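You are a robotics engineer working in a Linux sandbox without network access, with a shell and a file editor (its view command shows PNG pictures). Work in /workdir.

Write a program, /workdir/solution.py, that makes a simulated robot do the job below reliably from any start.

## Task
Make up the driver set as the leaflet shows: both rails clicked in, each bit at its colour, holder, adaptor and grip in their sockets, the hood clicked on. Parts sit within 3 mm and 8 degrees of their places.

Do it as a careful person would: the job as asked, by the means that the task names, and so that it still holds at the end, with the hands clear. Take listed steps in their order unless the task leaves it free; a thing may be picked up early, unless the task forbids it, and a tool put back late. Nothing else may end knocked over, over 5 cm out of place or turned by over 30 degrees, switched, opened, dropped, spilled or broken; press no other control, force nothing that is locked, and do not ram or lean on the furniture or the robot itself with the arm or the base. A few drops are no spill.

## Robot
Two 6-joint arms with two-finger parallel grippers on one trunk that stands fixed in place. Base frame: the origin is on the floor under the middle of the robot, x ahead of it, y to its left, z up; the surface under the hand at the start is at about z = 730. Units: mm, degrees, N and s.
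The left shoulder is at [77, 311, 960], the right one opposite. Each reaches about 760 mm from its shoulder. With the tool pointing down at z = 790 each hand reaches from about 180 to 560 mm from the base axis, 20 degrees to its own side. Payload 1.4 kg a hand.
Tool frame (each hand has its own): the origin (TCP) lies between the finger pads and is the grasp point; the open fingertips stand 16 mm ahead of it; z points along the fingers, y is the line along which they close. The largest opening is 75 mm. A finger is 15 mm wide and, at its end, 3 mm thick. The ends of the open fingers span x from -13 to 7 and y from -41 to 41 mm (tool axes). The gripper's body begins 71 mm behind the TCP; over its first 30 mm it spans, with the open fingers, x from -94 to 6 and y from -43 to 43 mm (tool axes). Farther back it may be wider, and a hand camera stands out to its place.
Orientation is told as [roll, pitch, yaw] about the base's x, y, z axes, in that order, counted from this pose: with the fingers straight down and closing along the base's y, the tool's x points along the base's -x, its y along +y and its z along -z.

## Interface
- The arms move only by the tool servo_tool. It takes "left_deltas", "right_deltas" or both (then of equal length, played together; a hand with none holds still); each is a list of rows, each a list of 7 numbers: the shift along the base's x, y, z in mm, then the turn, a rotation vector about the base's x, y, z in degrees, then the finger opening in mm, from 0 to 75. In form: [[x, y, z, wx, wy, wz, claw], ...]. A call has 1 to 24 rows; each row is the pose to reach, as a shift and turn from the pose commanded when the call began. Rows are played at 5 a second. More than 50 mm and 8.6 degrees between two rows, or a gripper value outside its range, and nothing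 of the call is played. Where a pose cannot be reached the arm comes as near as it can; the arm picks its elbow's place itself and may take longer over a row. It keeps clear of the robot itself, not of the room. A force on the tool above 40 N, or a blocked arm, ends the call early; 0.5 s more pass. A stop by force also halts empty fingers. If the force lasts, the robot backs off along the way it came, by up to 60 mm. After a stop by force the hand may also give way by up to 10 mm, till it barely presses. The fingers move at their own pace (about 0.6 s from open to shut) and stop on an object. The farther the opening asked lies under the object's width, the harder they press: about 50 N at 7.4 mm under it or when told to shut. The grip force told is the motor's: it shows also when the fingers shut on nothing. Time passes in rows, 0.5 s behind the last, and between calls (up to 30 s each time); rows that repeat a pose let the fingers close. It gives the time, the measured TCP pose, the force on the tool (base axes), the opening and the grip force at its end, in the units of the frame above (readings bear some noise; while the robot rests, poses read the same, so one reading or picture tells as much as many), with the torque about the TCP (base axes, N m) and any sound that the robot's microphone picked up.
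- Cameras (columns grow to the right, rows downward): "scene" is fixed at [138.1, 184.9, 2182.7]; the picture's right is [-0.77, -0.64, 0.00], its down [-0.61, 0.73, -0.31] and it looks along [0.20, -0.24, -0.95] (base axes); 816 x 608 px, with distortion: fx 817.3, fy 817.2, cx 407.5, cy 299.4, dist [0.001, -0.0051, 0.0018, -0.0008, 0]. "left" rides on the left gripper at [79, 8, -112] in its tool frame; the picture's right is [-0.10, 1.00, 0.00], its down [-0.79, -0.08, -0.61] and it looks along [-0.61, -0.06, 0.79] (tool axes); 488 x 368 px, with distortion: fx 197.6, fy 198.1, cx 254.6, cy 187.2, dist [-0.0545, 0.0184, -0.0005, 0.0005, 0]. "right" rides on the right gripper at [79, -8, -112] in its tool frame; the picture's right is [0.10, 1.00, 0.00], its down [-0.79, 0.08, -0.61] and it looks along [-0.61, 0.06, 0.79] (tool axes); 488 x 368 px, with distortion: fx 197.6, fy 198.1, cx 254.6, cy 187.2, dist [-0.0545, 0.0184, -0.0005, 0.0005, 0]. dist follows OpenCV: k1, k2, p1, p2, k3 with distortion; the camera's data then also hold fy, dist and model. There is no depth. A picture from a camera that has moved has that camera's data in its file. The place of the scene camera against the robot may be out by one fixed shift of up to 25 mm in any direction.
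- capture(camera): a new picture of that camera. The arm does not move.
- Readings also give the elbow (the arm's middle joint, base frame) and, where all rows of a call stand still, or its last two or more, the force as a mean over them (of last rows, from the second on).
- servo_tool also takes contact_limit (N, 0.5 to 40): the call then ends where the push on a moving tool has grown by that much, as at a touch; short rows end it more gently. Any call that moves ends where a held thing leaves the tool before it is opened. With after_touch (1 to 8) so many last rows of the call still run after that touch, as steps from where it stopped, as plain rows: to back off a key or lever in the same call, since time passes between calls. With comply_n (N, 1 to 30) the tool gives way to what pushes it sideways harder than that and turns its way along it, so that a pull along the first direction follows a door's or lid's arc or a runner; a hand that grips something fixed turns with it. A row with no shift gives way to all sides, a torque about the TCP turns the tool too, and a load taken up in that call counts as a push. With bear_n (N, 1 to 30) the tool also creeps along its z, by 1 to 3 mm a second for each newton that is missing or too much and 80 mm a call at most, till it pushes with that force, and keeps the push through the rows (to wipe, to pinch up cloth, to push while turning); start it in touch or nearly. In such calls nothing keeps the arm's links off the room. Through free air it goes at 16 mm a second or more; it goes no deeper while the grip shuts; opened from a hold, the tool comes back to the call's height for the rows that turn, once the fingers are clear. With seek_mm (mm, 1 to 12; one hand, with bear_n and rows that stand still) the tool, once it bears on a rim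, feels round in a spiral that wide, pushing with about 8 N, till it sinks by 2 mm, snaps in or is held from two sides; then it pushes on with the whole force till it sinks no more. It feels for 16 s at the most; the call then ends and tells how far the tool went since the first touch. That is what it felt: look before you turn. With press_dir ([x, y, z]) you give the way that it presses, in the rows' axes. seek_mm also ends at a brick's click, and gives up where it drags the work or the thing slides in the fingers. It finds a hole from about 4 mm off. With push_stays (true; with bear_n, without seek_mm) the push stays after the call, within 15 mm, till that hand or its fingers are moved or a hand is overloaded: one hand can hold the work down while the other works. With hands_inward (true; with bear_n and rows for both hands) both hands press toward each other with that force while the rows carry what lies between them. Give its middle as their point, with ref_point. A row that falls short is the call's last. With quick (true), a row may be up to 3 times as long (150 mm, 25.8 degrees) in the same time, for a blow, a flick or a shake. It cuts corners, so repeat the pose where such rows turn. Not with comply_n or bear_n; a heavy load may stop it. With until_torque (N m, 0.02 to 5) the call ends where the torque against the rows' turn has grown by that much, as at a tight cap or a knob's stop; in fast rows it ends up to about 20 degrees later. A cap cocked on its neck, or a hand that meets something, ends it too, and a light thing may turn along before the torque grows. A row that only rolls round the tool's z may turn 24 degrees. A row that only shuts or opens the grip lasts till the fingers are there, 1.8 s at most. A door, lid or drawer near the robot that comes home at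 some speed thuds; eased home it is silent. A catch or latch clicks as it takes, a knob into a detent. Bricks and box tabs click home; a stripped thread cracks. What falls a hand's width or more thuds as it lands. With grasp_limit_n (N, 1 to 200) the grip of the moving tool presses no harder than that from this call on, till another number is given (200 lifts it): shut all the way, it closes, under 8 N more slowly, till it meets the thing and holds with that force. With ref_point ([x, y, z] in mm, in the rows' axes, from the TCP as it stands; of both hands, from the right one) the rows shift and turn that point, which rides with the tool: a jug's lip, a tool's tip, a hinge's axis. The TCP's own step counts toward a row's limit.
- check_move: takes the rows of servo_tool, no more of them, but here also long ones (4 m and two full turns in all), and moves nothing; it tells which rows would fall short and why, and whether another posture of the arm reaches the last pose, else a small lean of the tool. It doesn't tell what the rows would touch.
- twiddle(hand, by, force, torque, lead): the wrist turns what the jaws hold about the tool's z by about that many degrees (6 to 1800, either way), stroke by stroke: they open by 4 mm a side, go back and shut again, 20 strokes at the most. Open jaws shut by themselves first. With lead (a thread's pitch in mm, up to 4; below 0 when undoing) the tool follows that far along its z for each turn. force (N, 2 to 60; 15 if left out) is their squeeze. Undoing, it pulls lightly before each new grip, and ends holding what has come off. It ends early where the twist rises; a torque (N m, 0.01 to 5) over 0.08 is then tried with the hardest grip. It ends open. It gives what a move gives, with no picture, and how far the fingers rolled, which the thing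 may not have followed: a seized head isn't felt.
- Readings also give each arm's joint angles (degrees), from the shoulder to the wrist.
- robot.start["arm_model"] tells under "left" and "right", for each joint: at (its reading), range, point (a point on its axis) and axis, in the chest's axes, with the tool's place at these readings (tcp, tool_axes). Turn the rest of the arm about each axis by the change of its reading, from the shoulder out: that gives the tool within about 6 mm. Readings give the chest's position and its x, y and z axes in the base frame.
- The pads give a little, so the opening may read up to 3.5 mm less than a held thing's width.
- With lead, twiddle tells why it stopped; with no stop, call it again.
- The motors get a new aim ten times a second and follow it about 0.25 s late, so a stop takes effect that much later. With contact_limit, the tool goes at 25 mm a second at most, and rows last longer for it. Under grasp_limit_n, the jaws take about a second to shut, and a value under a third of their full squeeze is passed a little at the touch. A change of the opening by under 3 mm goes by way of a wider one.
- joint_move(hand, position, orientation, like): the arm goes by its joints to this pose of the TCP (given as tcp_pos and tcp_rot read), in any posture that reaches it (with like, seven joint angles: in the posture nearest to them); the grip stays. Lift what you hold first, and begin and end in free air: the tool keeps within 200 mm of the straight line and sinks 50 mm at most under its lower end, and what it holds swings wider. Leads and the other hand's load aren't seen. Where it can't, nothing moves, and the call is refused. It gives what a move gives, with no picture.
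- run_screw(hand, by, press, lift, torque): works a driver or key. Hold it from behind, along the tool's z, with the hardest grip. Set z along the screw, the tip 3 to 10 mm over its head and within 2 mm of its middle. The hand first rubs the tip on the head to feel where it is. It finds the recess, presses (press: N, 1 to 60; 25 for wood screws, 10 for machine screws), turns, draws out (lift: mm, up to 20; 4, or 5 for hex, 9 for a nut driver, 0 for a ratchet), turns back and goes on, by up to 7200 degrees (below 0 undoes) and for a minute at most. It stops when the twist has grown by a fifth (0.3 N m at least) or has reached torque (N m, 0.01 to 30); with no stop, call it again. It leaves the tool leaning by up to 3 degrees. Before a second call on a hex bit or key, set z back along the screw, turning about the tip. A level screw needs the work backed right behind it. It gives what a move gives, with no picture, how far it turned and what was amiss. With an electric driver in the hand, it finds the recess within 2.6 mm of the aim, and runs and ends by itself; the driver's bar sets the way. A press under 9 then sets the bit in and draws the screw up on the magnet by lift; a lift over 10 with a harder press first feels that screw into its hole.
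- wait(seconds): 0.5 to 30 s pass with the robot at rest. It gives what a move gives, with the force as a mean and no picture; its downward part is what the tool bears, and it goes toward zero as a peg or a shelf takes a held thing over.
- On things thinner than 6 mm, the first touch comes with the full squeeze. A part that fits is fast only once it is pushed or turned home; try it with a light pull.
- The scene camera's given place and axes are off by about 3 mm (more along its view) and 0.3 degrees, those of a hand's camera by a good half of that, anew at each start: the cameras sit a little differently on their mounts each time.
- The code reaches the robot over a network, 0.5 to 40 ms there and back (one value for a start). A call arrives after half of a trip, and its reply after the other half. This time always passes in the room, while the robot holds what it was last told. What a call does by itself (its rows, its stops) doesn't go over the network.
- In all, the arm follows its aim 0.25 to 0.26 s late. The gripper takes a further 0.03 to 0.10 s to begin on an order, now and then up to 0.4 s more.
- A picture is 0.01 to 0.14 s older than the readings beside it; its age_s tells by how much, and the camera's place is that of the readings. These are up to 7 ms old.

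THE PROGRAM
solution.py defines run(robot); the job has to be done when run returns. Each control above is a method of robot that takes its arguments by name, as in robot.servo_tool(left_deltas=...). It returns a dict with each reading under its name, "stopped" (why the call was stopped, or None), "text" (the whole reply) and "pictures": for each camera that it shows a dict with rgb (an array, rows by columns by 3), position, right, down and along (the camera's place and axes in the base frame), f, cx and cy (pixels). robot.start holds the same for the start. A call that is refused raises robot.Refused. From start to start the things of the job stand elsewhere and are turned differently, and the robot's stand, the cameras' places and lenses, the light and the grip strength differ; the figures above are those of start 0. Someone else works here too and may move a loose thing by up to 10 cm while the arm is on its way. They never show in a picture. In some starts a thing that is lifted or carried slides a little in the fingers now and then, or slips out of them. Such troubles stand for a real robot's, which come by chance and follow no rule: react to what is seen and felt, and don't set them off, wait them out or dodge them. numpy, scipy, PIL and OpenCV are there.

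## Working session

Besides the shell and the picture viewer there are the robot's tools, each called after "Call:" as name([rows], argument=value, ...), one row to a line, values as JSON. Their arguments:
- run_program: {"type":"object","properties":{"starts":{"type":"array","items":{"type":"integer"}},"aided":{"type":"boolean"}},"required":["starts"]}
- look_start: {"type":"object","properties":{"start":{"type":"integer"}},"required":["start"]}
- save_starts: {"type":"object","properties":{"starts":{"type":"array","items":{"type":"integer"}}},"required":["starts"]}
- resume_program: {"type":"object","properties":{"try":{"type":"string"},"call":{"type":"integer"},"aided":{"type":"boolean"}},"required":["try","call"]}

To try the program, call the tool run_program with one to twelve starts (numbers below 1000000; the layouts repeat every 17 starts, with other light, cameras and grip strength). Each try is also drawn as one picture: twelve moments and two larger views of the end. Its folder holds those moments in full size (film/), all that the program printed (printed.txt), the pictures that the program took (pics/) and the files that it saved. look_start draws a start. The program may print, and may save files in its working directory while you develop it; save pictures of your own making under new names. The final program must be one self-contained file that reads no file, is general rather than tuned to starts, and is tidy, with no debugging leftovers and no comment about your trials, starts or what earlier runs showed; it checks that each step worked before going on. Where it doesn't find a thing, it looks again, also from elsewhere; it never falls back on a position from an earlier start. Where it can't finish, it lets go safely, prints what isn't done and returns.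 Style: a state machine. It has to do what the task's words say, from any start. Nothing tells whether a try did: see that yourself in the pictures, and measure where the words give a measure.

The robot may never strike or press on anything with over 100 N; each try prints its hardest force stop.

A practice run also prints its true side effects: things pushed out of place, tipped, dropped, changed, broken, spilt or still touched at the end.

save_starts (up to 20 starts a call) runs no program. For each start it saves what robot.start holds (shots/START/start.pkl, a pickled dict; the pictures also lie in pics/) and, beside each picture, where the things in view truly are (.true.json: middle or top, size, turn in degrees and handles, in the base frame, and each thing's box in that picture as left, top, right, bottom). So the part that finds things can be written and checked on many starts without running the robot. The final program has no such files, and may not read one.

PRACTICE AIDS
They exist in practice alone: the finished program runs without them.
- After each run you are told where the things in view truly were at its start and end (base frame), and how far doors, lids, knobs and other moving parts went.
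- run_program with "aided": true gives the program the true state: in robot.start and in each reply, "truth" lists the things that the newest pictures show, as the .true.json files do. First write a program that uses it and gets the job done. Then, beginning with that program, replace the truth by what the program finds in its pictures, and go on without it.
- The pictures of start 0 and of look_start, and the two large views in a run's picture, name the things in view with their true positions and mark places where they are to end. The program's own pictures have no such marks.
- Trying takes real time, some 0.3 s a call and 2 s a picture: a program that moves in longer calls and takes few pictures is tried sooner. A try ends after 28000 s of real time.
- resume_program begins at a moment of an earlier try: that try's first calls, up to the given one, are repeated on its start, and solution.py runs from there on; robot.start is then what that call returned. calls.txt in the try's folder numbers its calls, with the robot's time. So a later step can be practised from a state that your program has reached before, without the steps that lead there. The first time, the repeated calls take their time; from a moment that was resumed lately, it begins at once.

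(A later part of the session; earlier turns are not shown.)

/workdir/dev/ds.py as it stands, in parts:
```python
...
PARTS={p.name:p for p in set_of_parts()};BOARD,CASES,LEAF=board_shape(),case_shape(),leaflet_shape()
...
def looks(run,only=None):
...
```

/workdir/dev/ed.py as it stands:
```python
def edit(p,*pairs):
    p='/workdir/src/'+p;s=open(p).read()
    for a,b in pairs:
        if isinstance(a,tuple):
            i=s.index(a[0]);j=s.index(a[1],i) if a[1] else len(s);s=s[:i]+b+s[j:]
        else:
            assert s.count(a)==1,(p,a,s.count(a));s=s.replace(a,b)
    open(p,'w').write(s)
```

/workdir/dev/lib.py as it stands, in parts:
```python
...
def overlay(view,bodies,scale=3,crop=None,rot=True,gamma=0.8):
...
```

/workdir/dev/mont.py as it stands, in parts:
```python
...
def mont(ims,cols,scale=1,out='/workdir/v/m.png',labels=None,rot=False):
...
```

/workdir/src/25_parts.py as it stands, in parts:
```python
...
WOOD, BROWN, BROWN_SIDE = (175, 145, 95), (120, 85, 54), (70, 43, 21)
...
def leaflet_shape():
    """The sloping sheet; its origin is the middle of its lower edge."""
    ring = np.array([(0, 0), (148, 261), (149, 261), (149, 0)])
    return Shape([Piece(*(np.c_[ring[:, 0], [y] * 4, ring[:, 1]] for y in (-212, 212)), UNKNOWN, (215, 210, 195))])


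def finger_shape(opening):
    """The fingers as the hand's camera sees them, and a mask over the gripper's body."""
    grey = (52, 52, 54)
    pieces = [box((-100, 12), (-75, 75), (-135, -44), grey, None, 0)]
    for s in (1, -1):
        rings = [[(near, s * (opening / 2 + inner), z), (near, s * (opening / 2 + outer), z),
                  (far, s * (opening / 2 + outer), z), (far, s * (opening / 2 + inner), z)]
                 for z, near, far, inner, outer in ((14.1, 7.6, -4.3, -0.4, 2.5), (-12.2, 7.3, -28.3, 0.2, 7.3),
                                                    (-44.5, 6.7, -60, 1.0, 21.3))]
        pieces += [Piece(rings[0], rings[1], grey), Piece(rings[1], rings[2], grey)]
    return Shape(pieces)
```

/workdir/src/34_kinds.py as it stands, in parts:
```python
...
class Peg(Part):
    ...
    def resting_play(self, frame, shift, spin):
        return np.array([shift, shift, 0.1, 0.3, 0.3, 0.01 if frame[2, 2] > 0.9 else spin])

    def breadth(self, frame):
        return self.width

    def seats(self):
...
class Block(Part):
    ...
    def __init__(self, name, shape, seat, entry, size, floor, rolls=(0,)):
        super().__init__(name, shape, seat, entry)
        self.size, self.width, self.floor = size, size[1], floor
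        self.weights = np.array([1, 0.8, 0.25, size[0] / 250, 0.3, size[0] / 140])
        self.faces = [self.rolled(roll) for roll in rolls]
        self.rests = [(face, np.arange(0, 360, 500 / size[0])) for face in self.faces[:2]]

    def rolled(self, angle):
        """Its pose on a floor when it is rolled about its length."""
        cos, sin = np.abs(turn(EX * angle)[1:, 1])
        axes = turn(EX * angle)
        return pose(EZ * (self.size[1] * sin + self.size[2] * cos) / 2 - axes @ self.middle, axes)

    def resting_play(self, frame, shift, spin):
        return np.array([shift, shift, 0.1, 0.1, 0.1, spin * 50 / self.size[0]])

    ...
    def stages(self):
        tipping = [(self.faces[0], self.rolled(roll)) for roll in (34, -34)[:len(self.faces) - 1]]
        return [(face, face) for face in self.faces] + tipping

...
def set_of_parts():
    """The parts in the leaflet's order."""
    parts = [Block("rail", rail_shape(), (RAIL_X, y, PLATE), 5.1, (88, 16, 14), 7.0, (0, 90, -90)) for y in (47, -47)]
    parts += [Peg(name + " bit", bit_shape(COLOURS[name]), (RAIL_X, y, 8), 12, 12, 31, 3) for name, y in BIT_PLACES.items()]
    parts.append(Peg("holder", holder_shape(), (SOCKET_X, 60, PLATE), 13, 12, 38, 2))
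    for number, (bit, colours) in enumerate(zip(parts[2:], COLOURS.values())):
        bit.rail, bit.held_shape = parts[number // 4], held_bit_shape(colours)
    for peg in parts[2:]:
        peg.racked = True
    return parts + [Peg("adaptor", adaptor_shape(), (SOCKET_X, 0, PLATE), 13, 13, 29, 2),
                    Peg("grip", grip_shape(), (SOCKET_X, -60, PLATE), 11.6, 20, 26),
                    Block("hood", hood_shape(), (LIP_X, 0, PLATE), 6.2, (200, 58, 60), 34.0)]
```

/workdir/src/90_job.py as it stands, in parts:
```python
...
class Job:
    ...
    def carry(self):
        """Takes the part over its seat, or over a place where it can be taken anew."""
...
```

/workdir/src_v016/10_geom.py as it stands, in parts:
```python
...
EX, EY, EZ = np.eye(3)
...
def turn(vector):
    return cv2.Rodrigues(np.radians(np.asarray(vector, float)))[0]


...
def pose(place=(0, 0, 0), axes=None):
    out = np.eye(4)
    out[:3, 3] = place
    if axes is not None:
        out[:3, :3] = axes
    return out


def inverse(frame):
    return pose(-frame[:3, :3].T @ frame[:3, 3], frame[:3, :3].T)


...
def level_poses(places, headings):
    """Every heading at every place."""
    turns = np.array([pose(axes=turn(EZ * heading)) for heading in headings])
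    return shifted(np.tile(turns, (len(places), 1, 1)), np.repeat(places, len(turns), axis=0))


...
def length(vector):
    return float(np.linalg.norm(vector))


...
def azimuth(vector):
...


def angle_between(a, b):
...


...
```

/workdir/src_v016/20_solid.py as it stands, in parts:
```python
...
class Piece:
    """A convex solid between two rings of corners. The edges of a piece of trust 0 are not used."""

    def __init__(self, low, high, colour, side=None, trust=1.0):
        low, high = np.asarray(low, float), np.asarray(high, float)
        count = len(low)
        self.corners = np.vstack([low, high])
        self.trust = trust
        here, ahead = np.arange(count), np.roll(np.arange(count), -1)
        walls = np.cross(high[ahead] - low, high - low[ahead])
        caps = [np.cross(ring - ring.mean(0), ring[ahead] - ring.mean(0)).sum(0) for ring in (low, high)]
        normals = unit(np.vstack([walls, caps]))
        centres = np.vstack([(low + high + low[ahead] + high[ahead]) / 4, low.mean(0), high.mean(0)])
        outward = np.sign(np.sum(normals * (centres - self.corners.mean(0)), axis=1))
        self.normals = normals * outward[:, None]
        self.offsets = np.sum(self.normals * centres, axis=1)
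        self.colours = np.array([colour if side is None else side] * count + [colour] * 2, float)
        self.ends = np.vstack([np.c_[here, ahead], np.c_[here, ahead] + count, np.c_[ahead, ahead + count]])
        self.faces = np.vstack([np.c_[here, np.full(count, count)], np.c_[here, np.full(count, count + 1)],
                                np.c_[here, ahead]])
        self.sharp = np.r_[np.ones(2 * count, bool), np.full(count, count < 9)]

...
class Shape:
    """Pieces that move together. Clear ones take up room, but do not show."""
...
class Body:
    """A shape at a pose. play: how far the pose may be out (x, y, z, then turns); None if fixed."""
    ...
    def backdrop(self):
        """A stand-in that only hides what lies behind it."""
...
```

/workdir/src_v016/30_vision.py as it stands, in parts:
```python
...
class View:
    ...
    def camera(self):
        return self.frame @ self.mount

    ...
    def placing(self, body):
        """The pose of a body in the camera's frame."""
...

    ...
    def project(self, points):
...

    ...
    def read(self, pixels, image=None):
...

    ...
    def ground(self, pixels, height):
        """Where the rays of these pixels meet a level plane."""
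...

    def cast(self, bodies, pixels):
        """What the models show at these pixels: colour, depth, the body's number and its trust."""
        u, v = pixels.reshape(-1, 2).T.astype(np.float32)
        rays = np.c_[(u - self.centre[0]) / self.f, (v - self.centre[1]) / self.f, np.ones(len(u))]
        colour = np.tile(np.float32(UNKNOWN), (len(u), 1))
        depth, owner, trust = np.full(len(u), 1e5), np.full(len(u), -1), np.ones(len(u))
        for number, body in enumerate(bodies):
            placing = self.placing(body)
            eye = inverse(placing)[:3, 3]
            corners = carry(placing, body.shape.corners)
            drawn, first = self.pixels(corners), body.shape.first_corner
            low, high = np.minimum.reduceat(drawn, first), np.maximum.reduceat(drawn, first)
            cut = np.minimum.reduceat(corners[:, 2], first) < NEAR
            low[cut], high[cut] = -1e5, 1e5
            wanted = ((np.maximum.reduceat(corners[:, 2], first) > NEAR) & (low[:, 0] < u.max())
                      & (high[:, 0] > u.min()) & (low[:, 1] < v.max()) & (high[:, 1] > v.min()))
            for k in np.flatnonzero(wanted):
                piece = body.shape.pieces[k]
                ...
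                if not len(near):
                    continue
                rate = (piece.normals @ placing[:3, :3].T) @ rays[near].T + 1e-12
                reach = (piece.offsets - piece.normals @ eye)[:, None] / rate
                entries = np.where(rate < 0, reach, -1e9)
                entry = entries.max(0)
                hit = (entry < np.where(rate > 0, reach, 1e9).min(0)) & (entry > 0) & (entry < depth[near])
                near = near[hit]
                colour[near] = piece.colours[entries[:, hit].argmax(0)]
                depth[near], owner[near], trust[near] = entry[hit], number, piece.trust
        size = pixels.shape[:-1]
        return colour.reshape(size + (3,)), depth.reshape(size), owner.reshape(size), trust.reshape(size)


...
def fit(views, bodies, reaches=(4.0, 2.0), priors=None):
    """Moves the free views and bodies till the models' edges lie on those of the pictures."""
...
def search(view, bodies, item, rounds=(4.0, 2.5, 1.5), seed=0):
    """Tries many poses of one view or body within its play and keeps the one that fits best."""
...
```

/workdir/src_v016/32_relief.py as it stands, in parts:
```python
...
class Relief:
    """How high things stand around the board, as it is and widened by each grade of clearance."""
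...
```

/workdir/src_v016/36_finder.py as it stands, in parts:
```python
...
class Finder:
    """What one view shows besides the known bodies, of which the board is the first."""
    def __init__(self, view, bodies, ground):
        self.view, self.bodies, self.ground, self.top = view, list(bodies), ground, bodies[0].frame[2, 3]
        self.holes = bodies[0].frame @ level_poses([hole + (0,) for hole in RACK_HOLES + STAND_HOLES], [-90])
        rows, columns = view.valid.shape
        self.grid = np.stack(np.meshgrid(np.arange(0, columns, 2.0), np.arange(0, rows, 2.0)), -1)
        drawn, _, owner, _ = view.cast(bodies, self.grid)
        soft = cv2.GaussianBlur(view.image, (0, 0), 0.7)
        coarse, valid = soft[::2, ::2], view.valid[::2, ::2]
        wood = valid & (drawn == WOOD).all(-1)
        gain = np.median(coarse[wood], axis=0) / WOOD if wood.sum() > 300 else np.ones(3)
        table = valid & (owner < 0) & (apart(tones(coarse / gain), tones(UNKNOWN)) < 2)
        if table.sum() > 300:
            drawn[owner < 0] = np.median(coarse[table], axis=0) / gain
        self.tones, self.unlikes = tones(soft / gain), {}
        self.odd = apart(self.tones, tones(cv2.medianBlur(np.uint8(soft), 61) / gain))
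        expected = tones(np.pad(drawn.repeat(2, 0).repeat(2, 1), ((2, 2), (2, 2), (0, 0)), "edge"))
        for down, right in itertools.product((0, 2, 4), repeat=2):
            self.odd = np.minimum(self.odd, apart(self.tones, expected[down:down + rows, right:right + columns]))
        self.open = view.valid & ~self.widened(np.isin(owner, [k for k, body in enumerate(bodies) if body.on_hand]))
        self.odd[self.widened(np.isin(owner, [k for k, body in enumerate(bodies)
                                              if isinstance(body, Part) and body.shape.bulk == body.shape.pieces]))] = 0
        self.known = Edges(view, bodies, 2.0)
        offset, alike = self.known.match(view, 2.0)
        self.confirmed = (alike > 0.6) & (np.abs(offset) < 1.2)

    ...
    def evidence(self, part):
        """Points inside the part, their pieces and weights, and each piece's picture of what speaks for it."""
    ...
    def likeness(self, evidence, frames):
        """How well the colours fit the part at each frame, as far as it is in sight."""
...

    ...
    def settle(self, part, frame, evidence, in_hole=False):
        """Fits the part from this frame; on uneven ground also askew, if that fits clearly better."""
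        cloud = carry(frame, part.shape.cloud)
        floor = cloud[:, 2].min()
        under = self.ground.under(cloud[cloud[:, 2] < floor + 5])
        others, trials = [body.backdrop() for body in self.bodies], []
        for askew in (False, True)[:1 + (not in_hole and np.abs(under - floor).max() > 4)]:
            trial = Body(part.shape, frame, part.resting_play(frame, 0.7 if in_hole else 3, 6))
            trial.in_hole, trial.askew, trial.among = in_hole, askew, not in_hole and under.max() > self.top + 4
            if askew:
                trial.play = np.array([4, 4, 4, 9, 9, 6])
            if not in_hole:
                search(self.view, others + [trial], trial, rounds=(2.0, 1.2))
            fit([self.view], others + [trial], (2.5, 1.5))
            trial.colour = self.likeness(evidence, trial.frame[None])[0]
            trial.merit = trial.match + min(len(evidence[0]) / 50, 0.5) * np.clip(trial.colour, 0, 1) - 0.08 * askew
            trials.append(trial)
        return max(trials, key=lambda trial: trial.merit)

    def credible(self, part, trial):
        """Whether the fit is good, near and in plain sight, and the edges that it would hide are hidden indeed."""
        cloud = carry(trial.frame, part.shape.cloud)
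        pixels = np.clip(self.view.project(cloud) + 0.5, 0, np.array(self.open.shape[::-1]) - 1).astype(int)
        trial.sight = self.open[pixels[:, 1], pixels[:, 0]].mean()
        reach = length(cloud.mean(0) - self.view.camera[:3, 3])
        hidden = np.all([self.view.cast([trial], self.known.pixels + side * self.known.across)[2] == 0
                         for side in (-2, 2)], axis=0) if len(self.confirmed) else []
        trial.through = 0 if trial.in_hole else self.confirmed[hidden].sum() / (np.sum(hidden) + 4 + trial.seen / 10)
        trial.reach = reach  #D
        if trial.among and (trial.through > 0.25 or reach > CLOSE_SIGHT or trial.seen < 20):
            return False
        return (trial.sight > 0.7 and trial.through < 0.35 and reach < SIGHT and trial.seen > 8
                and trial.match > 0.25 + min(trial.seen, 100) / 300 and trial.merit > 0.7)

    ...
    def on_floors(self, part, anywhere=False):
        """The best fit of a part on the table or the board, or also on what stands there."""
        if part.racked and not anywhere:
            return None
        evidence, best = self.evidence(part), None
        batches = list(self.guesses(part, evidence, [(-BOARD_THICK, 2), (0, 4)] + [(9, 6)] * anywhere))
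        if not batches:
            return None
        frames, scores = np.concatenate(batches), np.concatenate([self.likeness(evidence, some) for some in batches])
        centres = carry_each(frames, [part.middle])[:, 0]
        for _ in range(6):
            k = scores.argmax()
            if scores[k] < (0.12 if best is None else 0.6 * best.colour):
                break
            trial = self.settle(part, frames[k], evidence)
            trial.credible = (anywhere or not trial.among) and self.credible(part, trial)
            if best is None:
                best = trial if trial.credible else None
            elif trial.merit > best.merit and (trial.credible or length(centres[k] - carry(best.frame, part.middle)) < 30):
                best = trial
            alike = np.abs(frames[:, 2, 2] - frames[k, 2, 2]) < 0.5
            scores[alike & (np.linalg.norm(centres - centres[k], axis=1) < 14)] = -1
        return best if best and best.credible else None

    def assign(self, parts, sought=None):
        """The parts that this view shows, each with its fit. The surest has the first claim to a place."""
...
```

View /workdir/v/a.png

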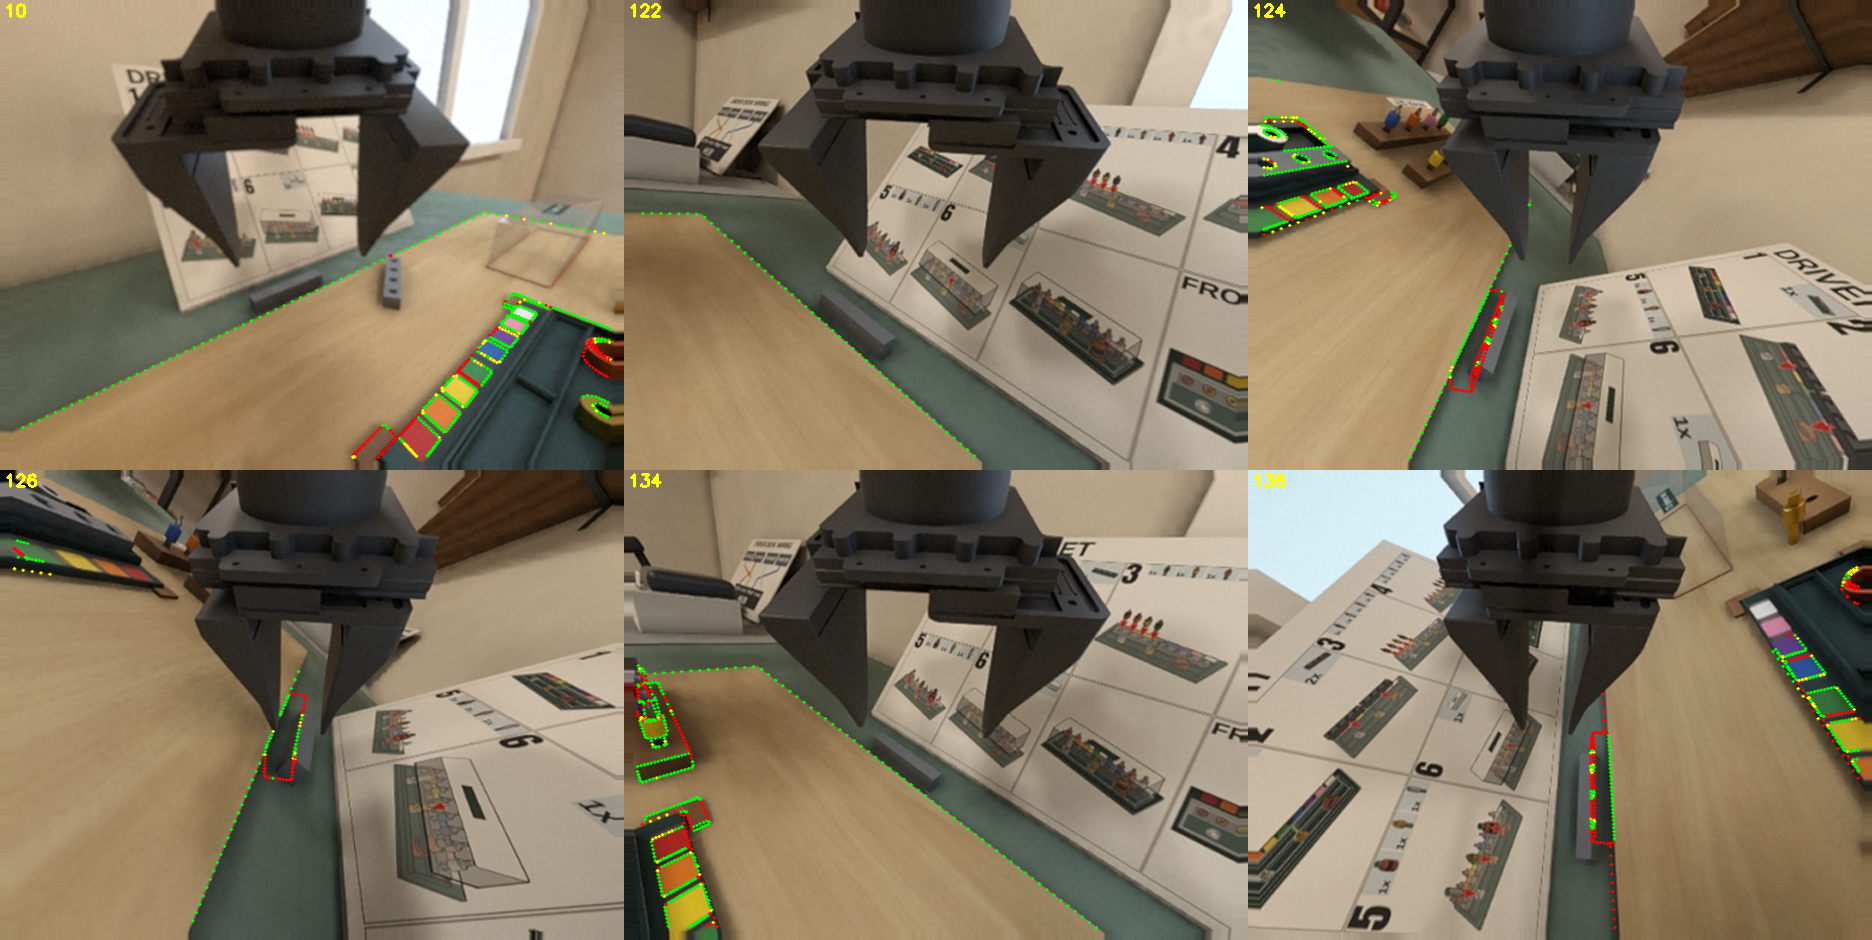

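```bash
cd /workdir/dev && for f in lib.py t16.py t17.py t19.py t20.py t21.py fake.py; do echo "#### $f"; cat $f; done | cut -c1-260; ls ../runs | tr '\n' ' '
```

```text
#### lib.py
import glob,pickle,json,sys,time,os
for _f in sorted(glob.glob('/workdir/src/*.py')): exec(compile(open(_f).read(),_f,'exec'))
from mont import mont
np.set_printoptions(precision=2,suppress=True,linewidth=180)
CASE={0:(520,-130),1:(470,-80),2:(520,-30),3:(470,-130),4:(470,-80),5:(520,-80),6:(470,-130),7:(470,20),8:(470,-80),9:(470,-30),10:(470,-30),11:(470,20),12:(520,20),13:(470,-80),14:(520,-130),15:(470,-130),16:(470,20)}
def tcp(o,side): return pose(o[side+'_tcp_pos'],Rotation.from_euler('xyz',o[side+'_tcp_rot'],degrees=True).as_matrix()@TOOL_DOWN)
def overlay(view,bodies,scale=3,crop=None,rot=True,gamma=0.8):
    im=(255*(view.image/255)**gamma).astype(np.uint8)[:,:,::-1]
    im=cv2.resize(im,None,fx=scale,fy=scale,interpolation=cv2.INTER_CUBIC)
    e=Edges(view,bodies)
    if len(e.local):
        off,al=e.match(view,2.)
        for p,o,a in zip(e.pixels,off,al):
            c=(0,255,0) if a>.55 and abs(o)<.5 else (0,255,255) if a>.55 and abs(o)<1 else (0,0,255)
            cv2.circle(im,tuple(np.round(((p+.5)*scale-.5)*4).astype(int)),4,c,-1,cv2.LINE_AA,2)
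    if crop is not None:
        x0,y0,x1,y1=[max(0,int(v*scale)) for v in crop];im=im[y0:y1,x0:x1]
    return np.ascontiguousarray(im[::-1,::-1] if rot else im)
#### t16.py
from lib import *
rows=sum([pickle.load(open(f'/workdir/v/det{k}.pkl','rb')) for k in(0,1)],[])
f=lambda r:'%d/%d/t%d/n%d/d%d%s%s%s'%(100*r['colour'],100*r['match'],100*r['through'],r['seen'],r['d'],'A'*int(r['askew']),'H'*int(r['hole']),'L'*int(r['up']<.7))
m=lambda r:r['match']+.5*min(r['colour'],1)
for n in dict.fromkeys(sorted(r['name'] for r in rows)):
    R=[r for r in rows if r['name']==n];g=[r for r in R if r['e'] is not None and r['e']<8 and r['ang']<30];b=[r for r in R if r['e'] is not None and not(r['e']<8 and r['ang']<30)]
    print(n,'hit',len(g),'e%.1f/%.1f'%(np.median([r['e'] for r in g]),max(r['e'] for r in g)) if g else '','missed',[r['run'][9:]+':%d'%r['n'] for r in R if r['e'] is None][:8],'worst',*[f(r) for r in sorted(g,key=m)[:4]],'\n     FALSE',len(b),*[f(r)+'(%s:%d e
#### t17.py
# plans on the true layouts
from lib import *
from t7 import truth
import hooks;hooks.S['quiet']=True
TN={'rail':'bit rail','holder':'silver bit holder','adaptor':'gold socket adaptor','grip':'stubby grip','hood':'clear hood'}
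def tname(p): return TN.get(p.name,p.name.replace(' bit',' collar bit'))
class R:
    def __init__(s,st): s.start=st
def setup(s,flip=1):
    st=pickle.load(open(f'/workdir/shots/{s}/start.pkl','rb'));B=Bench();c=CASE[s]+(740,);T=truth(s)
    B.board.frame=B.case.frame=pose(c);lf=[t for t in T if 'leaf' in t['name']];B.leaflet.frame=pose((c[0]+225,c[1],730));B.ground=Relief(B.board,[B.board,B.case,B.leaflet])
    for p in B.parts:
        t=[t for t in T if t['name']==tname(p)]
        if not t: print('no',p.name);continue
        t=t[0];T.remove(t);tilt=t.get('tilt',0)
        ax=turn(EZ*t['yaw'])@(turn(EX*tilt*(flip if tilt>45 else 1)) if isinstance(p,Block) else turn(EY*tilt))
        if 0<tilt<45 and ax[0,2]<0: ax=turn(EZ*t['yaw'])@turn(-EX*tilt)
        p.frame=pose(np.array(t['centre'])-ax@p.middle,ax);p.found=True;p.keyed=bool(p.lead_in) and p.name!='adaptor'
        if p.keyed: p.frame=pose(p.frame[:3,3],turn(-90*EZ))
    return B,[Arm(R(st),k) for k in('left','right')]
def desc(T): return 'l%d t%d'%(np.degrees(np.arctan2(-T[2,0],-T[2,2])),np.degrees(np.arcsin(T[2,1])))
if __name__=='__main__':
  for s in eval(sys.argv[1]):
    B,arms=setup(s,int(sys.argv[2]) if len(sys.argv)>2 else 1);out=[];t0=time.time()
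    for p in B.parts:
        if p.frame is None: continue
        o=p.name[:3]+':'
        for k in range(5):
            P=Planner(B,arms,p);r=P.pick()
            if not r: o+='NO PICK';break
            arm,g=r;T=p.frame@g[0];c=P.way.cost
            for a in arms: a.parked=a is not arm
            p.frame=p.squared(inverse(g[0]));p.on_hand=True
            w=P.delivery(arm,g[3])
            if not w: o+='NO DELIV';break
            U=w.release@inverse(p.frame)
            o+=('%s%d'%(arm.side[0].upper(),c))+('(%s r%d>%s r%d)'%(desc(T),arm.solve(T)[1],desc(U),arm.solve(U)[1]) if c>7 else '');p.on_hand=False
            if w.rest is None: p.frame=w.release;p.seated=True;break
            p.frame=w.rest;o+='@%d,%d '%tuple(w.rest[:2,3]-CASE[s])
        out.append(o)
    print(s,'%.0fs'%(time.time()-t0),' '.join(out),flush=True)
#### t19.py
from ds import *
rows=[];t0=time.time();N=0
for run in eval(sys.argv[1]):
    for s,v,B,K,T in looks(run):
        F=Finder(v,B,Relief(B[0],B[:3]));op=F.open.copy();P=set_of_parts();got=[];N+=1
        for p,t in F.assign(P):
            c=carry(t.frame,p.middle);E=[(length(c-carry(f,p.middle)),k) for k,(n,f,_) in enumerate(T) if n==p.name];e,k=min(E)
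            up=T[k][2].get('tilt',0);ang=angle_between(t.frame[:3,2],EZ)
            if e<8: got.append(k)
            rows.append(dict(run=run,n=s['n'],name=p.name,e=e,ang=abs(ang-up),colour=t.colour,match=t.match,seen=t.seen,sight=t.sight,d=length(c-v.camera[:3,3]),askew=t.askew,frame=t.frame,through=t.through,hole=t.in_hole,px=v.project(c),up=t.frame[2,2]))
        for k,(n,f,_) in enumerate(T):
            c=carry(f,PARTS[n].middle);px=v.project(carry(f,PARTS[n].shape.cloud))
            if k not in got and v.inside(px).all() and op[tuple(px.T[::-1].astype(int))].mean()>.85 and length(c-v.camera[:3,3])<295: rows.append(dict(run=run,n=s['n'],name=n,e=None,d=length(c-v.camera[:3,3])))
pickle.dump(rows,open(f'/workdir/v/det{sys.argv[2]}.pkl','wb'));print((time.time()-t0)/N)
#### t20.py
from ds import *
rows=sum([pickle.load(open(f'/workdir/v/det{k}.pkl','rb')) for k in(0,1)],[])
m=lambda r:r['match']+.5*min(r['colour'],1)
bad=sorted([r for r in rows if r['e'] is not None and not(r['e']<8 and r['ang']<30)],key=m)[::-1][:int(sys.argv[1])]
ims=[];L=[]
for r in bad:
    for s,v,B,K,T in looks(r['run'],[r['n']]):
        im=overlay(v,[Body(PARTS[r['name']].shape,r['frame'])]+[b.backdrop() for b in B],2.5,None,False)
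        x,y=(r['px']*2.5).astype(int);im=np.pad(im,((120,120),(120,120),(0,0)))[y:y+240,x:x+240][::-1,::-1]
        ims.append(np.ascontiguousarray(im));L.append('%s %d/%d d%d'%(r['name'][:6],100*r['colour'],100*r['match'],r['d']))
mont(ims,6,1,'/workdir/v/a.png',L)
#### t21.py
from ds import *
ims=[];L=[]
for key in eval(sys.argv[2]):
    r,n=key.split(':');run=r if '_' in r else '014_start'+r
    for s,v,B,K,T in looks(run,[int(n)]):
        F=Finder(v,B,Relief(B[0],B[:3]));p=PARTS[sys.argv[1]];ev=F.evidence(p);cred=F.credible
        def spy(part,t):
            c=cred(part,t);print(key,' try e%.0f'%min(length(carry(t.frame,p.middle)-carry(f,p.middle)) for n,f,_ in T if n==p.name),'c%.2f m%.2f n%d s%.2f th%.2f r%d'%(t.colour,t.match,t.seen,t.sight,t.through,t.reach),t.askew,t.among,c);return c
        F.credible=spy;F.on_floors(p,len(sys.argv)>3)
        for nm,f,_ in T:
            if nm==p.name and v.inside(v.project(f[:3,3])):
                t=F.settle(p,f,ev);print('  truth:',end='');spy(p,t)
                ims.append(overlay(v,[t]+[b.backdrop() for b in B],1.3));L.append(key)
mont(ims,3,1,'/workdir/v/a.png',L)
#### fake.py
# a smoke test: replay recorded calls until the program asks for something else
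from lib import *
import hooks
from rig import Replay,Halt
try: run(Replay(sys.argv[1]))
except Halt as e: print(e)
002_start0 003_start1 003_start13 003_start3 003_start4 003_start6 003_start8 004_start1 004_start9 005_start1 006_start1 006_start5 007_start11 008_start11 009_start11 010_start11 010_start16 010_start6 010_start9 011_start13 011_start4 012_start1 012_start18 012_start27 012_start7 014_start0 014_start12 014_start14 014_start15 014_start16 014_start4 014_start7 014_start8 015_start0 015_start1 016_start0 016_start1 016_start9 017_start0 018_start0 019_start3 020_start0 020_start1 020_start13 020_start4 020_start8 020_start9 
```

```bash
cd /workdir/dev && export OMP_NUM_THREADS=1 OPENBLAS_NUM_THREADS=1; (python3 t19.py 'RUNS14[:4]' 0 & python3 t19.py 'RUNS14[4:]' 1; wait); python3 t16.py | grep -A1 -E '^(rail|grip|hood|holder|adaptor)' | cut -c1-250
cat > /tmp/e2.py <<'E'
import sys; sys.path.insert(0,'/workdir/dev')
from ed import edit
edit('20_solid.py',
 ('"""A convex solid between two rings of corners. The edges of a piece of trust 0 are not used."""',
  '"""A convex solid between two rings of corners, with the colours that its faces show upward and sideways.\n    The edges of a piece of trust 0 are not used."""'),
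 ("        self.colours = np.array([colour if side is None else side] * count + [colour] * 2, float)\n",
  "        self.colours = np.array([colour if side is None else side, colour], float)\n"))
edit('30_vision.py',
 ("            eye = inverse(placing)[:3, 3]\n","            eye, up = inverse(placing)[:3, 3], self.camera[2, :3] @ placing[:3, :3]\n"),
 ("                colour[near] = piece.colours[entries[:, hit].argmax(0)]\n",
  "                lit = (piece.normals @ up).clip(0)[entries[:, hit].argmax(0)]\n                colour[near] = np.c_[1 - lit, lit] @ piece.colours\n"))
edit('25_parts.py',
 (("    ring = np.array([(0, 0), (148, 261), (149, 261), (149, 0)])","\n\ndef finger_shape"),
  '''    sheet, stand = (Piece(*([(x, y, z) for x, z in ((0, 0), (148, 261), (149, 261), (back, 0))] for y in (-212, 212)),
                          (215, 210, 195)) for back in (1, 149))
    return Shape([sheet], [stand])
'''))
edit('36_finder.py',
 ("wood = valid & (drawn == WOOD).all(-1)","wood = valid & (np.abs(drawn - WOOD) < 1).all(-1)"))
E
python3 /tmp/e2.py; (python3 t19.py 'RUNS14[:4]' 0 & python3 t19.py 'RUNS14[4:]' 1; wait); python3 t16.py | grep -A1 -E '^(rail|grip|hood|holder|adaptor)' | cut -c1-250
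```

```text
2.0940705140431723
2.1760122577349343
adaptor hit 19 e0.8/2.3 missed ['7:19'] worst 146/36/t0/n32/d192 126/49/t20/n37/d191 144/49/t5/n41/d191 149/60/t4/n35/d247 
     FALSE 0
--
grip hit 14 e0.6/2.5 missed [] worst 10/79/t0/n128/d254 49/61/t0/n89/d245L 66/63/t0/n67/d259L 105/50/t0/n63/d294L 
     FALSE 0
holder hit 16 e0.2/0.6 missed [] worst -53/81/t0/n22/d248H -37/82/t0/n22/d246H -48/94/t0/n27/d232H -32/88/t0/n24/d249H 
     FALSE 0
hood hit 7 e0.8/1.1 missed [] worst 102/77/t3/n232/d216 140/79/t0/n294/d178 139/82/t3/n243/d218 136/85/t0/n249/d247 
     FALSE 0
--
rail hit 19 e0.4/6.8 missed ['15:13', '14:25'] worst 58/84/t9/n123/d283 119/64/t0/n147/d193 108/67/t0/n97/d269A 99/77/t0/n94/d255 
     FALSE 1 116/49/t0/n70/d291(8:8 e22)
2.1643711063596935
2.198053684499529
adaptor hit 20 e0.8/2.3 missed [] worst 147/36/t0/n32/d192 126/49/t20/n37/d191 144/49/t5/n41/d191 149/55/t13/n34/d260 
     FALSE 0
--
grip hit 13 e0.6/2.0 missed ['4:19'] worst 10/79/t0/n128/d254 52/62/t0/n63/d260L 44/79/t0/n103/d195 33/86/t0/n106/d200 
     FALSE 0
holder hit 16 e0.2/0.6 missed [] worst -53/81/t0/n22/d248H -37/82/t0/n22/d246H -48/94/t0/n27/d232H -32/88/t0/n24/d249H 
     FALSE 0
hood hit 7 e0.8/1.1 missed [] worst 102/77/t3/n232/d216 140/79/t0/n294/d178 139/82/t3/n243/d218 136/85/t0/n249/d247 
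     FALSE 0
--
rail hit 19 e0.4/6.9 missed ['15:13'] worst 58/84/t9/n123/d283 119/64/t0/n147/d193 109/67/t0/n101/d267A 99/77/t0/n94/d255 
     FALSE 3 119/91/t0/n68/d281AL(8:8 e25) 136/61/t0/n155/d219L(14:25 e1) 116/49/t0/n70/d291(8:8 e22)
```

```bash
cd /workdir/dev && python3 t21.py rail '["020_start8:10","020_start8:122","020_start8:124","020_start8:134","020_start8:136","14:25"]' 2>&1 | cut -c1-150
```

```text
020_start8:10  try e3 c1.40 m0.52 n44 s1.00 th0.00 r288 False False True
020_start8:10  try e0 c1.37 m0.81 n78 s1.00 th0.00 r290 False False True
020_start8:10  try e4 c1.25 m0.27 n107 s1.00 th0.00 r279 False False False
020_start8:10  try e1 c1.04 m0.77 n74 s1.00 th0.00 r283 False False True
020_start8:10  try e1 c1.39 m0.63 n44 s1.00 th0.00 r290 False False True
020_start8:10  try e0 c1.37 m0.82 n78 s1.00 th0.00 r290 False False True
  truth:020_start8:10  try e0 c1.01 m0.53 n110 s1.00 th0.00 r281 False False False
  truth:020_start8:10  try e1 c1.37 m0.81 n78 s1.00 th0.00 r290 False False True
  truth:020_start8:10  try e1 c1.37 m0.82 n78 s1.00 th0.00 r290 False False True
  truth:020_start8:10  try e1 c1.37 m0.81 n78 s1.00 th0.00 r290 False False True
  truth:020_start8:10  try e1 c1.37 m0.81 n78 s1.00 th0.00 r290 False False True
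  truth:020_start8:10  try e5 c1.32 m0.70 n94 s1.00 th0.00 r284 False False True
  truth:020_start8:10  try e11 c-0.27 m0.18 n43 s0.33 th0.00 r247 False False False
  truth:020_start8:10  try e3 c-0.77 m0.20 n290 s0.93 th0.80 r140 True True False
  truth:020_start8:10  try e9 c-0.82 m0.35 n137 s0.58 th0.00 r176 False True False
  truth:020_start8:10  try e9 c-0.91 m0.29 n173 s0.79 th0.00 r189 False True False
  truth:020_start8:10  try e9 c-0.91 m0.26 n173 s0.79 th0.00 r190 False True False
  truth:020_start8:10  try e8 c-0.91 m0.30 n173 s0.79 th0.00 r188 False True False
  truth:020_start8:10  try e9 c-0.92 m0.28 n169 s0.79 th0.00 r190 False True False
  truth:020_start8:10  try e9 c-0.91 m0.35 n178 s0.79 th0.00 r186 True True False
  truth:020_start8:10  try e9 c-0.92 m0.29 n172 s0.79 th0.00 r189 False True False
  truth:020_start8:10  try e9 c-0.91 m0.29 n173 s0.79 th0.00 r189 False True False
  truth:020_start8:10  try e8 c-0.91 m0.33 n172 s0.79 th0.00 r185 True True False
  truth:020_start8:10  try e12 c-0.90 m0.25 n175 s0.80 th0.00 r193 False True False
  truth:020_start8:10  try e10 c-0.91 m0.22 n171 s0.79 th0.00 r192 False True False
  truth:020_start8:10  try e9 c-0.92 m0.33 n179 s0.80 th0.00 r187 True True False
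  truth:020_start8:10  try e7 c-0.91 m0.36 n200 s0.75 th0.00 r182 True True False
  truth:020_start8:10  try e2 c-0.84 m0.28 n136 s0.60 th0.00 r187 False True False
  truth:020_start8:10  try e1 c-0.85 m0.29 n135 s0.60 th0.00 r189 False True False
  truth:020_start8:10  try e1 c-0.85 m0.29 n136 s0.60 th0.00 r189 False True False
  truth:020_start8:10  try e1 c-0.85 m0.28 n137 s0.60 th0.00 r189 False True False
  truth:020_start8:10  try e1 c-0.85 m0.29 n135 s0.60 th0.00 r189 False True False
  truth:020_start8:10  try e1 c-0.85 m0.28 n136 s0.60 th0.00 r189 False True False
020_start8:122  try e4 c0.43 m0.35 n130 s1.00 th0.00 r238 False False False
020_start8:122  try e1 c0.48 m0.73 n88 s1.00 th0.00 r237 False False True
020_start8:122  try e13 c0.38 m0.27 n138 s1.00 th0.00 r230 False False False
020_start8:122  try e1 c0.48 m0.73 n88 s1.00 th0.00 r237 False False True
020_start8:122  try e35 c0.65 m0.74 n91 s1.00 th0.00 r201 True False True
020_start8:122  try e8 c0.49 m0.30 n111 s1.00 th0.00 r239 True False False
  truth:020_start8:122  try e1 c0.49 m0.53 n133 s1.00 th0.00 r235 False False False
  truth:020_start8:122  try e9 c-0.55 m0.16 n257 s1.00 th0.25 r86 False False False
020_start8:124  try e21 c0.54 m0.39 n57 s1.00 th0.55 r249 False False False
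020_start8:124  try e32 c-0.03 m0.16 n91 s1.00 th0.50 r255 False False False
020_start8:124  try e44 c0.21 m0.16 n143 s1.00 th0.30 r216 False False False
020_start8:124  try e40 c0.24 m0.14 n158 s1.00 th0.26 r218 False False False
020_start8:124  try e20 c0.46 m0.46 n133 s1.00 th0.00 r228 False False False
  truth:020_start8:124  try e1 c0.54 m0.65 n126 s1.00 th0.00 r244 False False True
  truth:020_start8:124  try e8 c-1.00 m0.03 n144 s0.64 th0.00 r168 False False False
  truth:020_start8:124  try e3 c-1.00 m0.05 n134 s0.70 th0.00 r172 False False False
  truth:020_start8:124  try e3 c-1.00 m0.03 n136 s0.68 th0.00 r171 False False False
  truth:020_start8:124  try e3 c-1.00 m0.04 n134 s0.71 th0.00 r173 False False False
  truth:020_start8:124  try e5 c-1.00 m0.05 n122 s0.69 th0.00 r168 False False False
  truth:020_start8:124  try e2 c-0.89 m0.08 n229 s0.87 th0.44 r100 False False False
  truth:020_start8:124  try e11 c0.00 m1.00 n6 s0.00 th0.00 r215 False True False
  truth:020_start8:124  try e11 c1.22 m0.80 n115 s0.50 th0.00 r231 True True False
  truth:020_start8:124  try e5 c1.17 m0.97 n88 s0.54 th0.00 r236 True True False
  truth:020_start8:124  try e3 c1.19 m0.97 n86 s0.56 th0.00 r245 True True False
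  truth:020_start8:124  try e9 c0.80 m0.54 n101 s0.42 th0.42 r245 False True False
  truth:020_start8:124  try e1 c1.17 m0.96 n89 s0.56 th0.00 r240 True True False
  truth:020_start8:124  try e1 c1.17 m0.98 n87 s0.55 th0.00 r240 True True False
  truth:020_start8:124  try e3 c1.19 m0.97 n85 s0.56 th0.00 r246 True True False
  truth:020_start8:124  try e5 c1.17 m0.97 n88 s0.54 th0.00 r235 True True False
  truth:020_start8:124  try e6 c1.20 m0.95 n86 s0.55 th0.00 r248 True True False
  truth:020_start8:124  try e4 c1.19 m0.97 n86 s0.56 th0.00 r247 True True False
  truth:020_start8:124  try e7 c1.23 m0.71 n109 s0.52 th0.00 r230 False True False
  truth:020_start8:124  try e7 c1.23 m0.73 n111 s0.51 th0.00 r230 False True False
  truth:020_start8:124  try e7 c1.23 m0.72 n111 s0.51 th0.00 r230 False True False
  truth:020_start8:124  try e1 c1.18 m0.98 n87 s0.56 th0.00 r240 False True False
  truth:020_start8:124  try e1 c1.18 m0.95 n86 s0.56 th0.00 r242 False True False
  truth:020_start8:124  try e1 c1.18 m0.95 n85 s0.56 th0.00 r242 False True False
  truth:020_start8:124  try e1 c1.18 m0.98 n86 s0.56 th0.00 r242 False True False
  truth:020_start8:124  try e1 c1.18 m0.95 n86 s0.56 th0.00 r242 False True False
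  truth:020_start8:124  try e1 c1.18 m0.95 n85 s0.56 th0.00 r242 False True False
020_start8:134  try e4 c0.29 m0.39 n110 s1.00 th0.00 r265 False False False
020_start8:134  try e1 c0.43 m0.72 n77 s1.00 th0.00 r264 False False True
020_start8:134  try e1 c0.43 m0.72 n76 s1.00 th0.00 r264 False False True
020_start8:134  try e37 c0.66 m0.81 n78 s1.00 th0.00 r226 True False True
020_start8:134  try e13 c0.24 m0.28 n117 s1.00 th0.00 r258 False False False
020_start8:134  try e18 c0.88 m0.29 n122 s1.00 th0.00 r244 False False False
  truth:020_start8:134  try e1 c0.43 m0.52 n114 s1.00 th0.00 r262 False False False
  truth:020_start8:134  try e3 c-1.00 m0.03 n221 s1.00 th0.00 r178 False False False
  truth:020_start8:134  try e3 c-1.00 m0.02 n221 s1.00 th0.00 r179 False False False
  truth:020_start8:134  try e3 c-1.00 m0.02 n221 s1.00 th0.00 r179 False False False
  truth:020_start8:134  try e4 c-1.00 m0.03 n217 s1.00 th0.00 r180 False False False
  truth:020_start8:134  try e4 c-1.00 m0.02 n225 s1.00 th0.00 r177 False False False
  truth:020_start8:134  try e2 c-0.46 m0.13 n205 s1.00 th0.11 r121 False False False
020_start8:136  try e4 c0.60 m0.49 n147 s1.00 th0.00 r231 False False False
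020_start8:136  try e14 c0.68 m0.15 n126 s1.00 th0.00 r227 False False False
020_start8:136  try e4 c0.60 m0.50 n147 s1.00 th0.00 r231 False False False
020_start8:136  try e18 c0.38 m0.10 n155 s1.00 th0.00 r225 False False False
020_start8:136  try e28 c0.40 m0.16 n121 s1.00 th0.00 r233 False False False
020_start8:136  try e4 c0.63 m0.65 n104 s1.00 th0.00 r232 False False True
  truth:020_start8:136  try e4 c0.60 m0.49 n147 s1.00 th0.00 r231 False False False
  truth:020_start8:136  try e2 c-1.00 m0.04 n102 s0.68 th0.00 r242 False False False
  truth:020_start8:136  try e3 c-1.00 m0.05 n102 s0.70 th0.00 r241 False False False
  truth:020_start8:136  try e3 c-1.00 m0.05 n102 s0.70 th0.00 r241 False False False
  truth:020_start8:136  try e3 c-1.00 m0.05 n102 s0.70 th0.00 r241 False False False
  truth:020_start8:136  try e3 c-1.00 m0.03 n101 s0.67 th0.00 r238 False False False
  truth:020_start8:136  try e0 c0.00 m0.00 n0 s0.00 th0.00 r189 False False False
14:25  try e7 c1.41 m0.42 n72 s0.73 th0.00 r326 False False False
14:25  try e1 c1.10 m0.63 n48 s0.85 th0.00 r333 False False False
14:25  try e16 c1.39 m0.35 n61 s0.60 th0.00 r334 False False False
14:25  try e17 c1.12 m0.39 n38 s0.67 th0.00 r342 False False False
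14:25  try e2 c1.36 m0.61 n155 s1.00 th0.00 r218 False False True
14:25  try e13 c1.34 m0.29 n85 s0.86 th0.00 r321 False False False
  truth:14:25  try e2 c1.12 m0.43 n77 s0.81 th0.00 r331 False False False
  truth:14:25  try e0 c1.29 m0.83 n163 s1.00 th0.00 r219 False False True
```

View /workdir/v/a.png

```text
read_image /workdir/v/a.png failed: ret.returncode=1, ret.stderr=b'convert: the picture is 2028x12240 pixels; each side may be at most 4096\n'
```

```bash
cd /workdir/dev && export OMP_NUM_THREADS=1 OPENBLAS_NUM_THREADS=1; cat > /tmp/e3.py <<'E'
import sys; sys.path.insert(0,'/workdir/dev')
from ed import edit
edit('34_kinds.py',
 ('''    def breadth(self, frame):
        return self.width
''','''    def doubles(self, frame):
        """This resting pose and those that look much like it."""
        flipped = frame @ pose((0, 0, 2 * self.waist), turn(180 * EX))
        return [frame] if frame[2, 2] > 0.9 else [frame, flipped]

    def breadth(self, frame):
        return self.width
'''),
 ("        self.faces = [self.rolled(roll) for roll in rolls]\n","        self.rolls, self.faces = rolls, [self.rolled(roll) for roll in rolls]\n"),
 ('''    def breadth(self, frame):
        """How wide''','''    def doubles(self, frame):
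        """This resting pose and those that look much like it."""
        foot = np.r_[carry(frame, self.middle)[:2], carry(frame, self.shape.cloud)[:, 2].min()]
        return level_poses([foot], [azimuth(frame[:, 0])]) @ np.array(self.faces)

    def breadth(self, frame):
        """How wide'''),
 ('''        tipping = [(self.faces[0], self.rolled(roll)) for roll in (34, -34)[:len(self.faces) - 1]]
''','''        tipping = [(self.rolled(roll), self.rolled(roll + lean)) for roll, lean in itertools.product(self.rolls, (34, -34))
                   if len(self.rolls) > 1 and roll * lean >= 0 and roll != 180]
'''),
 ("7.0, (0, 90, -90))","7.0, (0, 90, -90, 180))"))
edit('36_finder.py',
 (('        """Fits the part from this frame;','    def credible'),
'''        """The best fit of the part from this frame or one like it; on uneven ground also askew."""
        cloud = carry(frame, part.shape.cloud)
        floor = cloud[:, 2].min()
        under = self.ground.under(cloud[cloud[:, 2] < floor + 5])
        others, trials = [body.backdrop() for body in self.bodies], []
        uneven = not in_hole and np.abs(under - floor).max() > 4
        for start, askew in itertools.product(part.doubles(frame), (False, True)[:1 + uneven]):
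            trial = Body(part.shape, start, part.resting_play(start, 0.7 if in_hole else 3, 6))
            trial.in_hole, trial.askew, trial.among = in_hole, askew, not in_hole and under.max() > self.top + 4
            if askew:
                trial.play = np.array([4, 4, 4, 9, 9, 6])
            if not in_hole:
                search(self.view, others + [trial], trial, rounds=(2.0, 1.2))
            fit([self.view], others + [trial], (2.5, 1.5))
            trial.colour = self.likeness(evidence, trial.frame[None])[0]
            odd = 0.05 * askew + angle_between(start[2, :3], trial.frame[2, :3]) / 180 + 0.12 * (start[2, 2] < -0.9)
            trial.merit = trial.match + min(len(evidence[0]) / 50, 0.5) * np.clip(trial.colour, 0, 1) - odd
            trials.append(trial)
        return max(trials, key=lambda trial: trial.merit)

'''),
 ("        for _ in range(6):\n            k = scores.argmax()","        for _ in range(12 if anywhere else 6):\n            k = scores.argmax()"),
 ('''            alike = np.abs(frames[:, 2, 2] - frames[k, 2, 2]) < 0.5
''','''            alike = (np.abs(frames[:, 2, 2] - frames[k, 2, 2]) < 0.5) | isinstance(part, Block)
'''))
E
python3 /tmp/e3.py; cat > t30.py <<'E'
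# sought-part finder on chosen looks: error against the nearest truth
from ds import *
p=PARTS[sys.argv[1]]
for key in eval(sys.argv[2]):
    r,n=key.split(':');run=r if '_' in r else '014_start'+r
    for s,v,B,K,T in looks(run,[int(n)]):
        t0=time.time();F=Finder(v,B,Relief(B[0],B[:3]));P=[q for q in set_of_parts() if q.name==p.name];o=key
        for q,t in F.assign(P,P[0]):
            c=carry(t.frame,p.middle);o+=' | %s e%.0f up%s c%.2f m%.2f %s'%(carry(inverse(B[0].frame),c).round(),min(length(c-carry(f,p.middle)) for n,f,_ in T if n==p.name),t.frame[:3,2].round(1),t.colour,t.match,'A'*t.askew)
        print(o,'%.1fs'%(time.time()-t0))
E
python3 t30.py rail '["020_start8:10","020_start8:122","020_start8:124","020_start8:134","020_start8:136","020_start8:150","020_start8:152","020_start8:158","020_start8:160","14:25","8:8","15:13"]'
```

```text
020_start8:10 | [190.  64.   8.] e17 up[ 1. -0. -0.] c1.04 m0.92  | [135. -37.   7.] e1 up[ 0. -0.  1.] c1.37 m0.81  3.6s
020_start8:122 | [203.  59.  -2.] e1 up[ 1. -0.  0.] c0.48 m0.73  4.1s
020_start8:124 4.5s
020_start8:134 | [179.  45.  19.] e35 up[ 1.  -0.1 -0.1] c0.64 m0.84 A 5.2s
020_start8:136 | [199.  58.  -2.] e4 up[ 1. -0.  0.] c0.59 m0.68  | [198.  58.  -2.] e5 up[ 1. -0.  0.] c-0.60 m1.00  3.9s
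020_start8:150 | [178.  43.  20.] e37 up[ 1.  -0.2 -0.1] c0.59 m0.90 A 5.2s
020_start8:152 3.6s
020_start8:158 | [203.  67.  -2.] e8 up[ 1. -0.  0.] c1.14 m0.71  3.2s
020_start8:160 | [203.  60.  -2.] e1 up[-1.  0. -0.] c0.41 m0.73  | [187.  50.  -2.] e18 up[-1.  0. -0.] c0.48 m0.56  4.6s
14:25 | [ 71. -27.   7.] e0 up[-0. -0.  1.] c1.20 m0.83  3.5s
8:8 | [184.  67.  10.] e24 up[ 1.   0.1 -0.1] c1.18 m0.94 A | [122. -20.   7.] e22 up[-0.  0.  1.] c1.10 m0.53  3.2s
15:13 | [173.  66.   7.] e0 up[0. 0. 1.] c0.99 m0.89  4.7s
```

```bash
cd /workdir/dev && cat > t31.py <<'E'
from ds import *
p=PARTS['rail'];ims=[];L=[]
for s,v,B,K,T in looks('020_start8',[10,122,124,134,136,152]):
    f=[f for n,f,t in T if n=='rail' and t['centre'][0]>660][0];c=carry(f,p.middle)
    f=[g for g in p.doubles(f) if g[0,2]>.9][0];t=Body(p.shape,f,p.resting_play(f,2,3));fit([v],[b.backdrop() for b in B]+[t],(2.5,1.5));x,y=v.project(c)
    print(s['n'],t.match,t.seen,[v.read(v.project(carry(t.frame,[q]))[None])[0,0].round() for q in((0,8,7),(0,-8,7),(0,0,0),(0,0,14))])
    for bb in ([t]+[b.backdrop() for b in B],[Body(BOARD,pose((0,0,-1e4)))]): ims.append(overlay(v,bb,3,(x-50,y-50,x+50,y+50),gamma=1));L.append(s['n'])
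mont(ims,6,1,'/workdir/v/a.png',L)
E
python3 t31.py
```

```text
10 0.7733333333333333 75.0 [array([35., 31., 25.], dtype=float32), array([84., 83., 82.], dtype=float32), array([37., 32., 26.], dtype=float32), array([85., 83., 83.], dtype=float32)]
122 0.7295328095837852 88.0 [array([43., 40., 34.], dtype=float32), array([74., 74., 73.], dtype=float32), array([42., 39., 35.], dtype=float32), array([74., 75., 75.], dtype=float32)]
124 0.7113915722655053 88.0 [array([76., 75., 73.], dtype=float32), array([84., 85., 85.], dtype=float32), array([50., 47., 41.], dtype=float32), array([85., 85., 85.], dtype=float32)]
134 0.7220007254085099 76.0 [array([40., 37., 33.], dtype=float32), array([75., 76., 76.], dtype=float32), array([43., 40., 36.], dtype=float32), array([77., 77., 78.], dtype=float32)]
136 0.04311740295751875 103.0 [array([76., 77., 78.], dtype=float32), array([76., 77., 78.], dtype=float32), array([43., 40., 38.], dtype=float32), array([74., 76., 75.], dtype=float32)]
152 0.7287345577143413 96.0 [array([66., 65., 63.], dtype=float32), array([75., 75., 76.], dtype=float32), array([43., 40., 35.], dtype=float32), array([75., 76., 76.], dtype=float32)]
```

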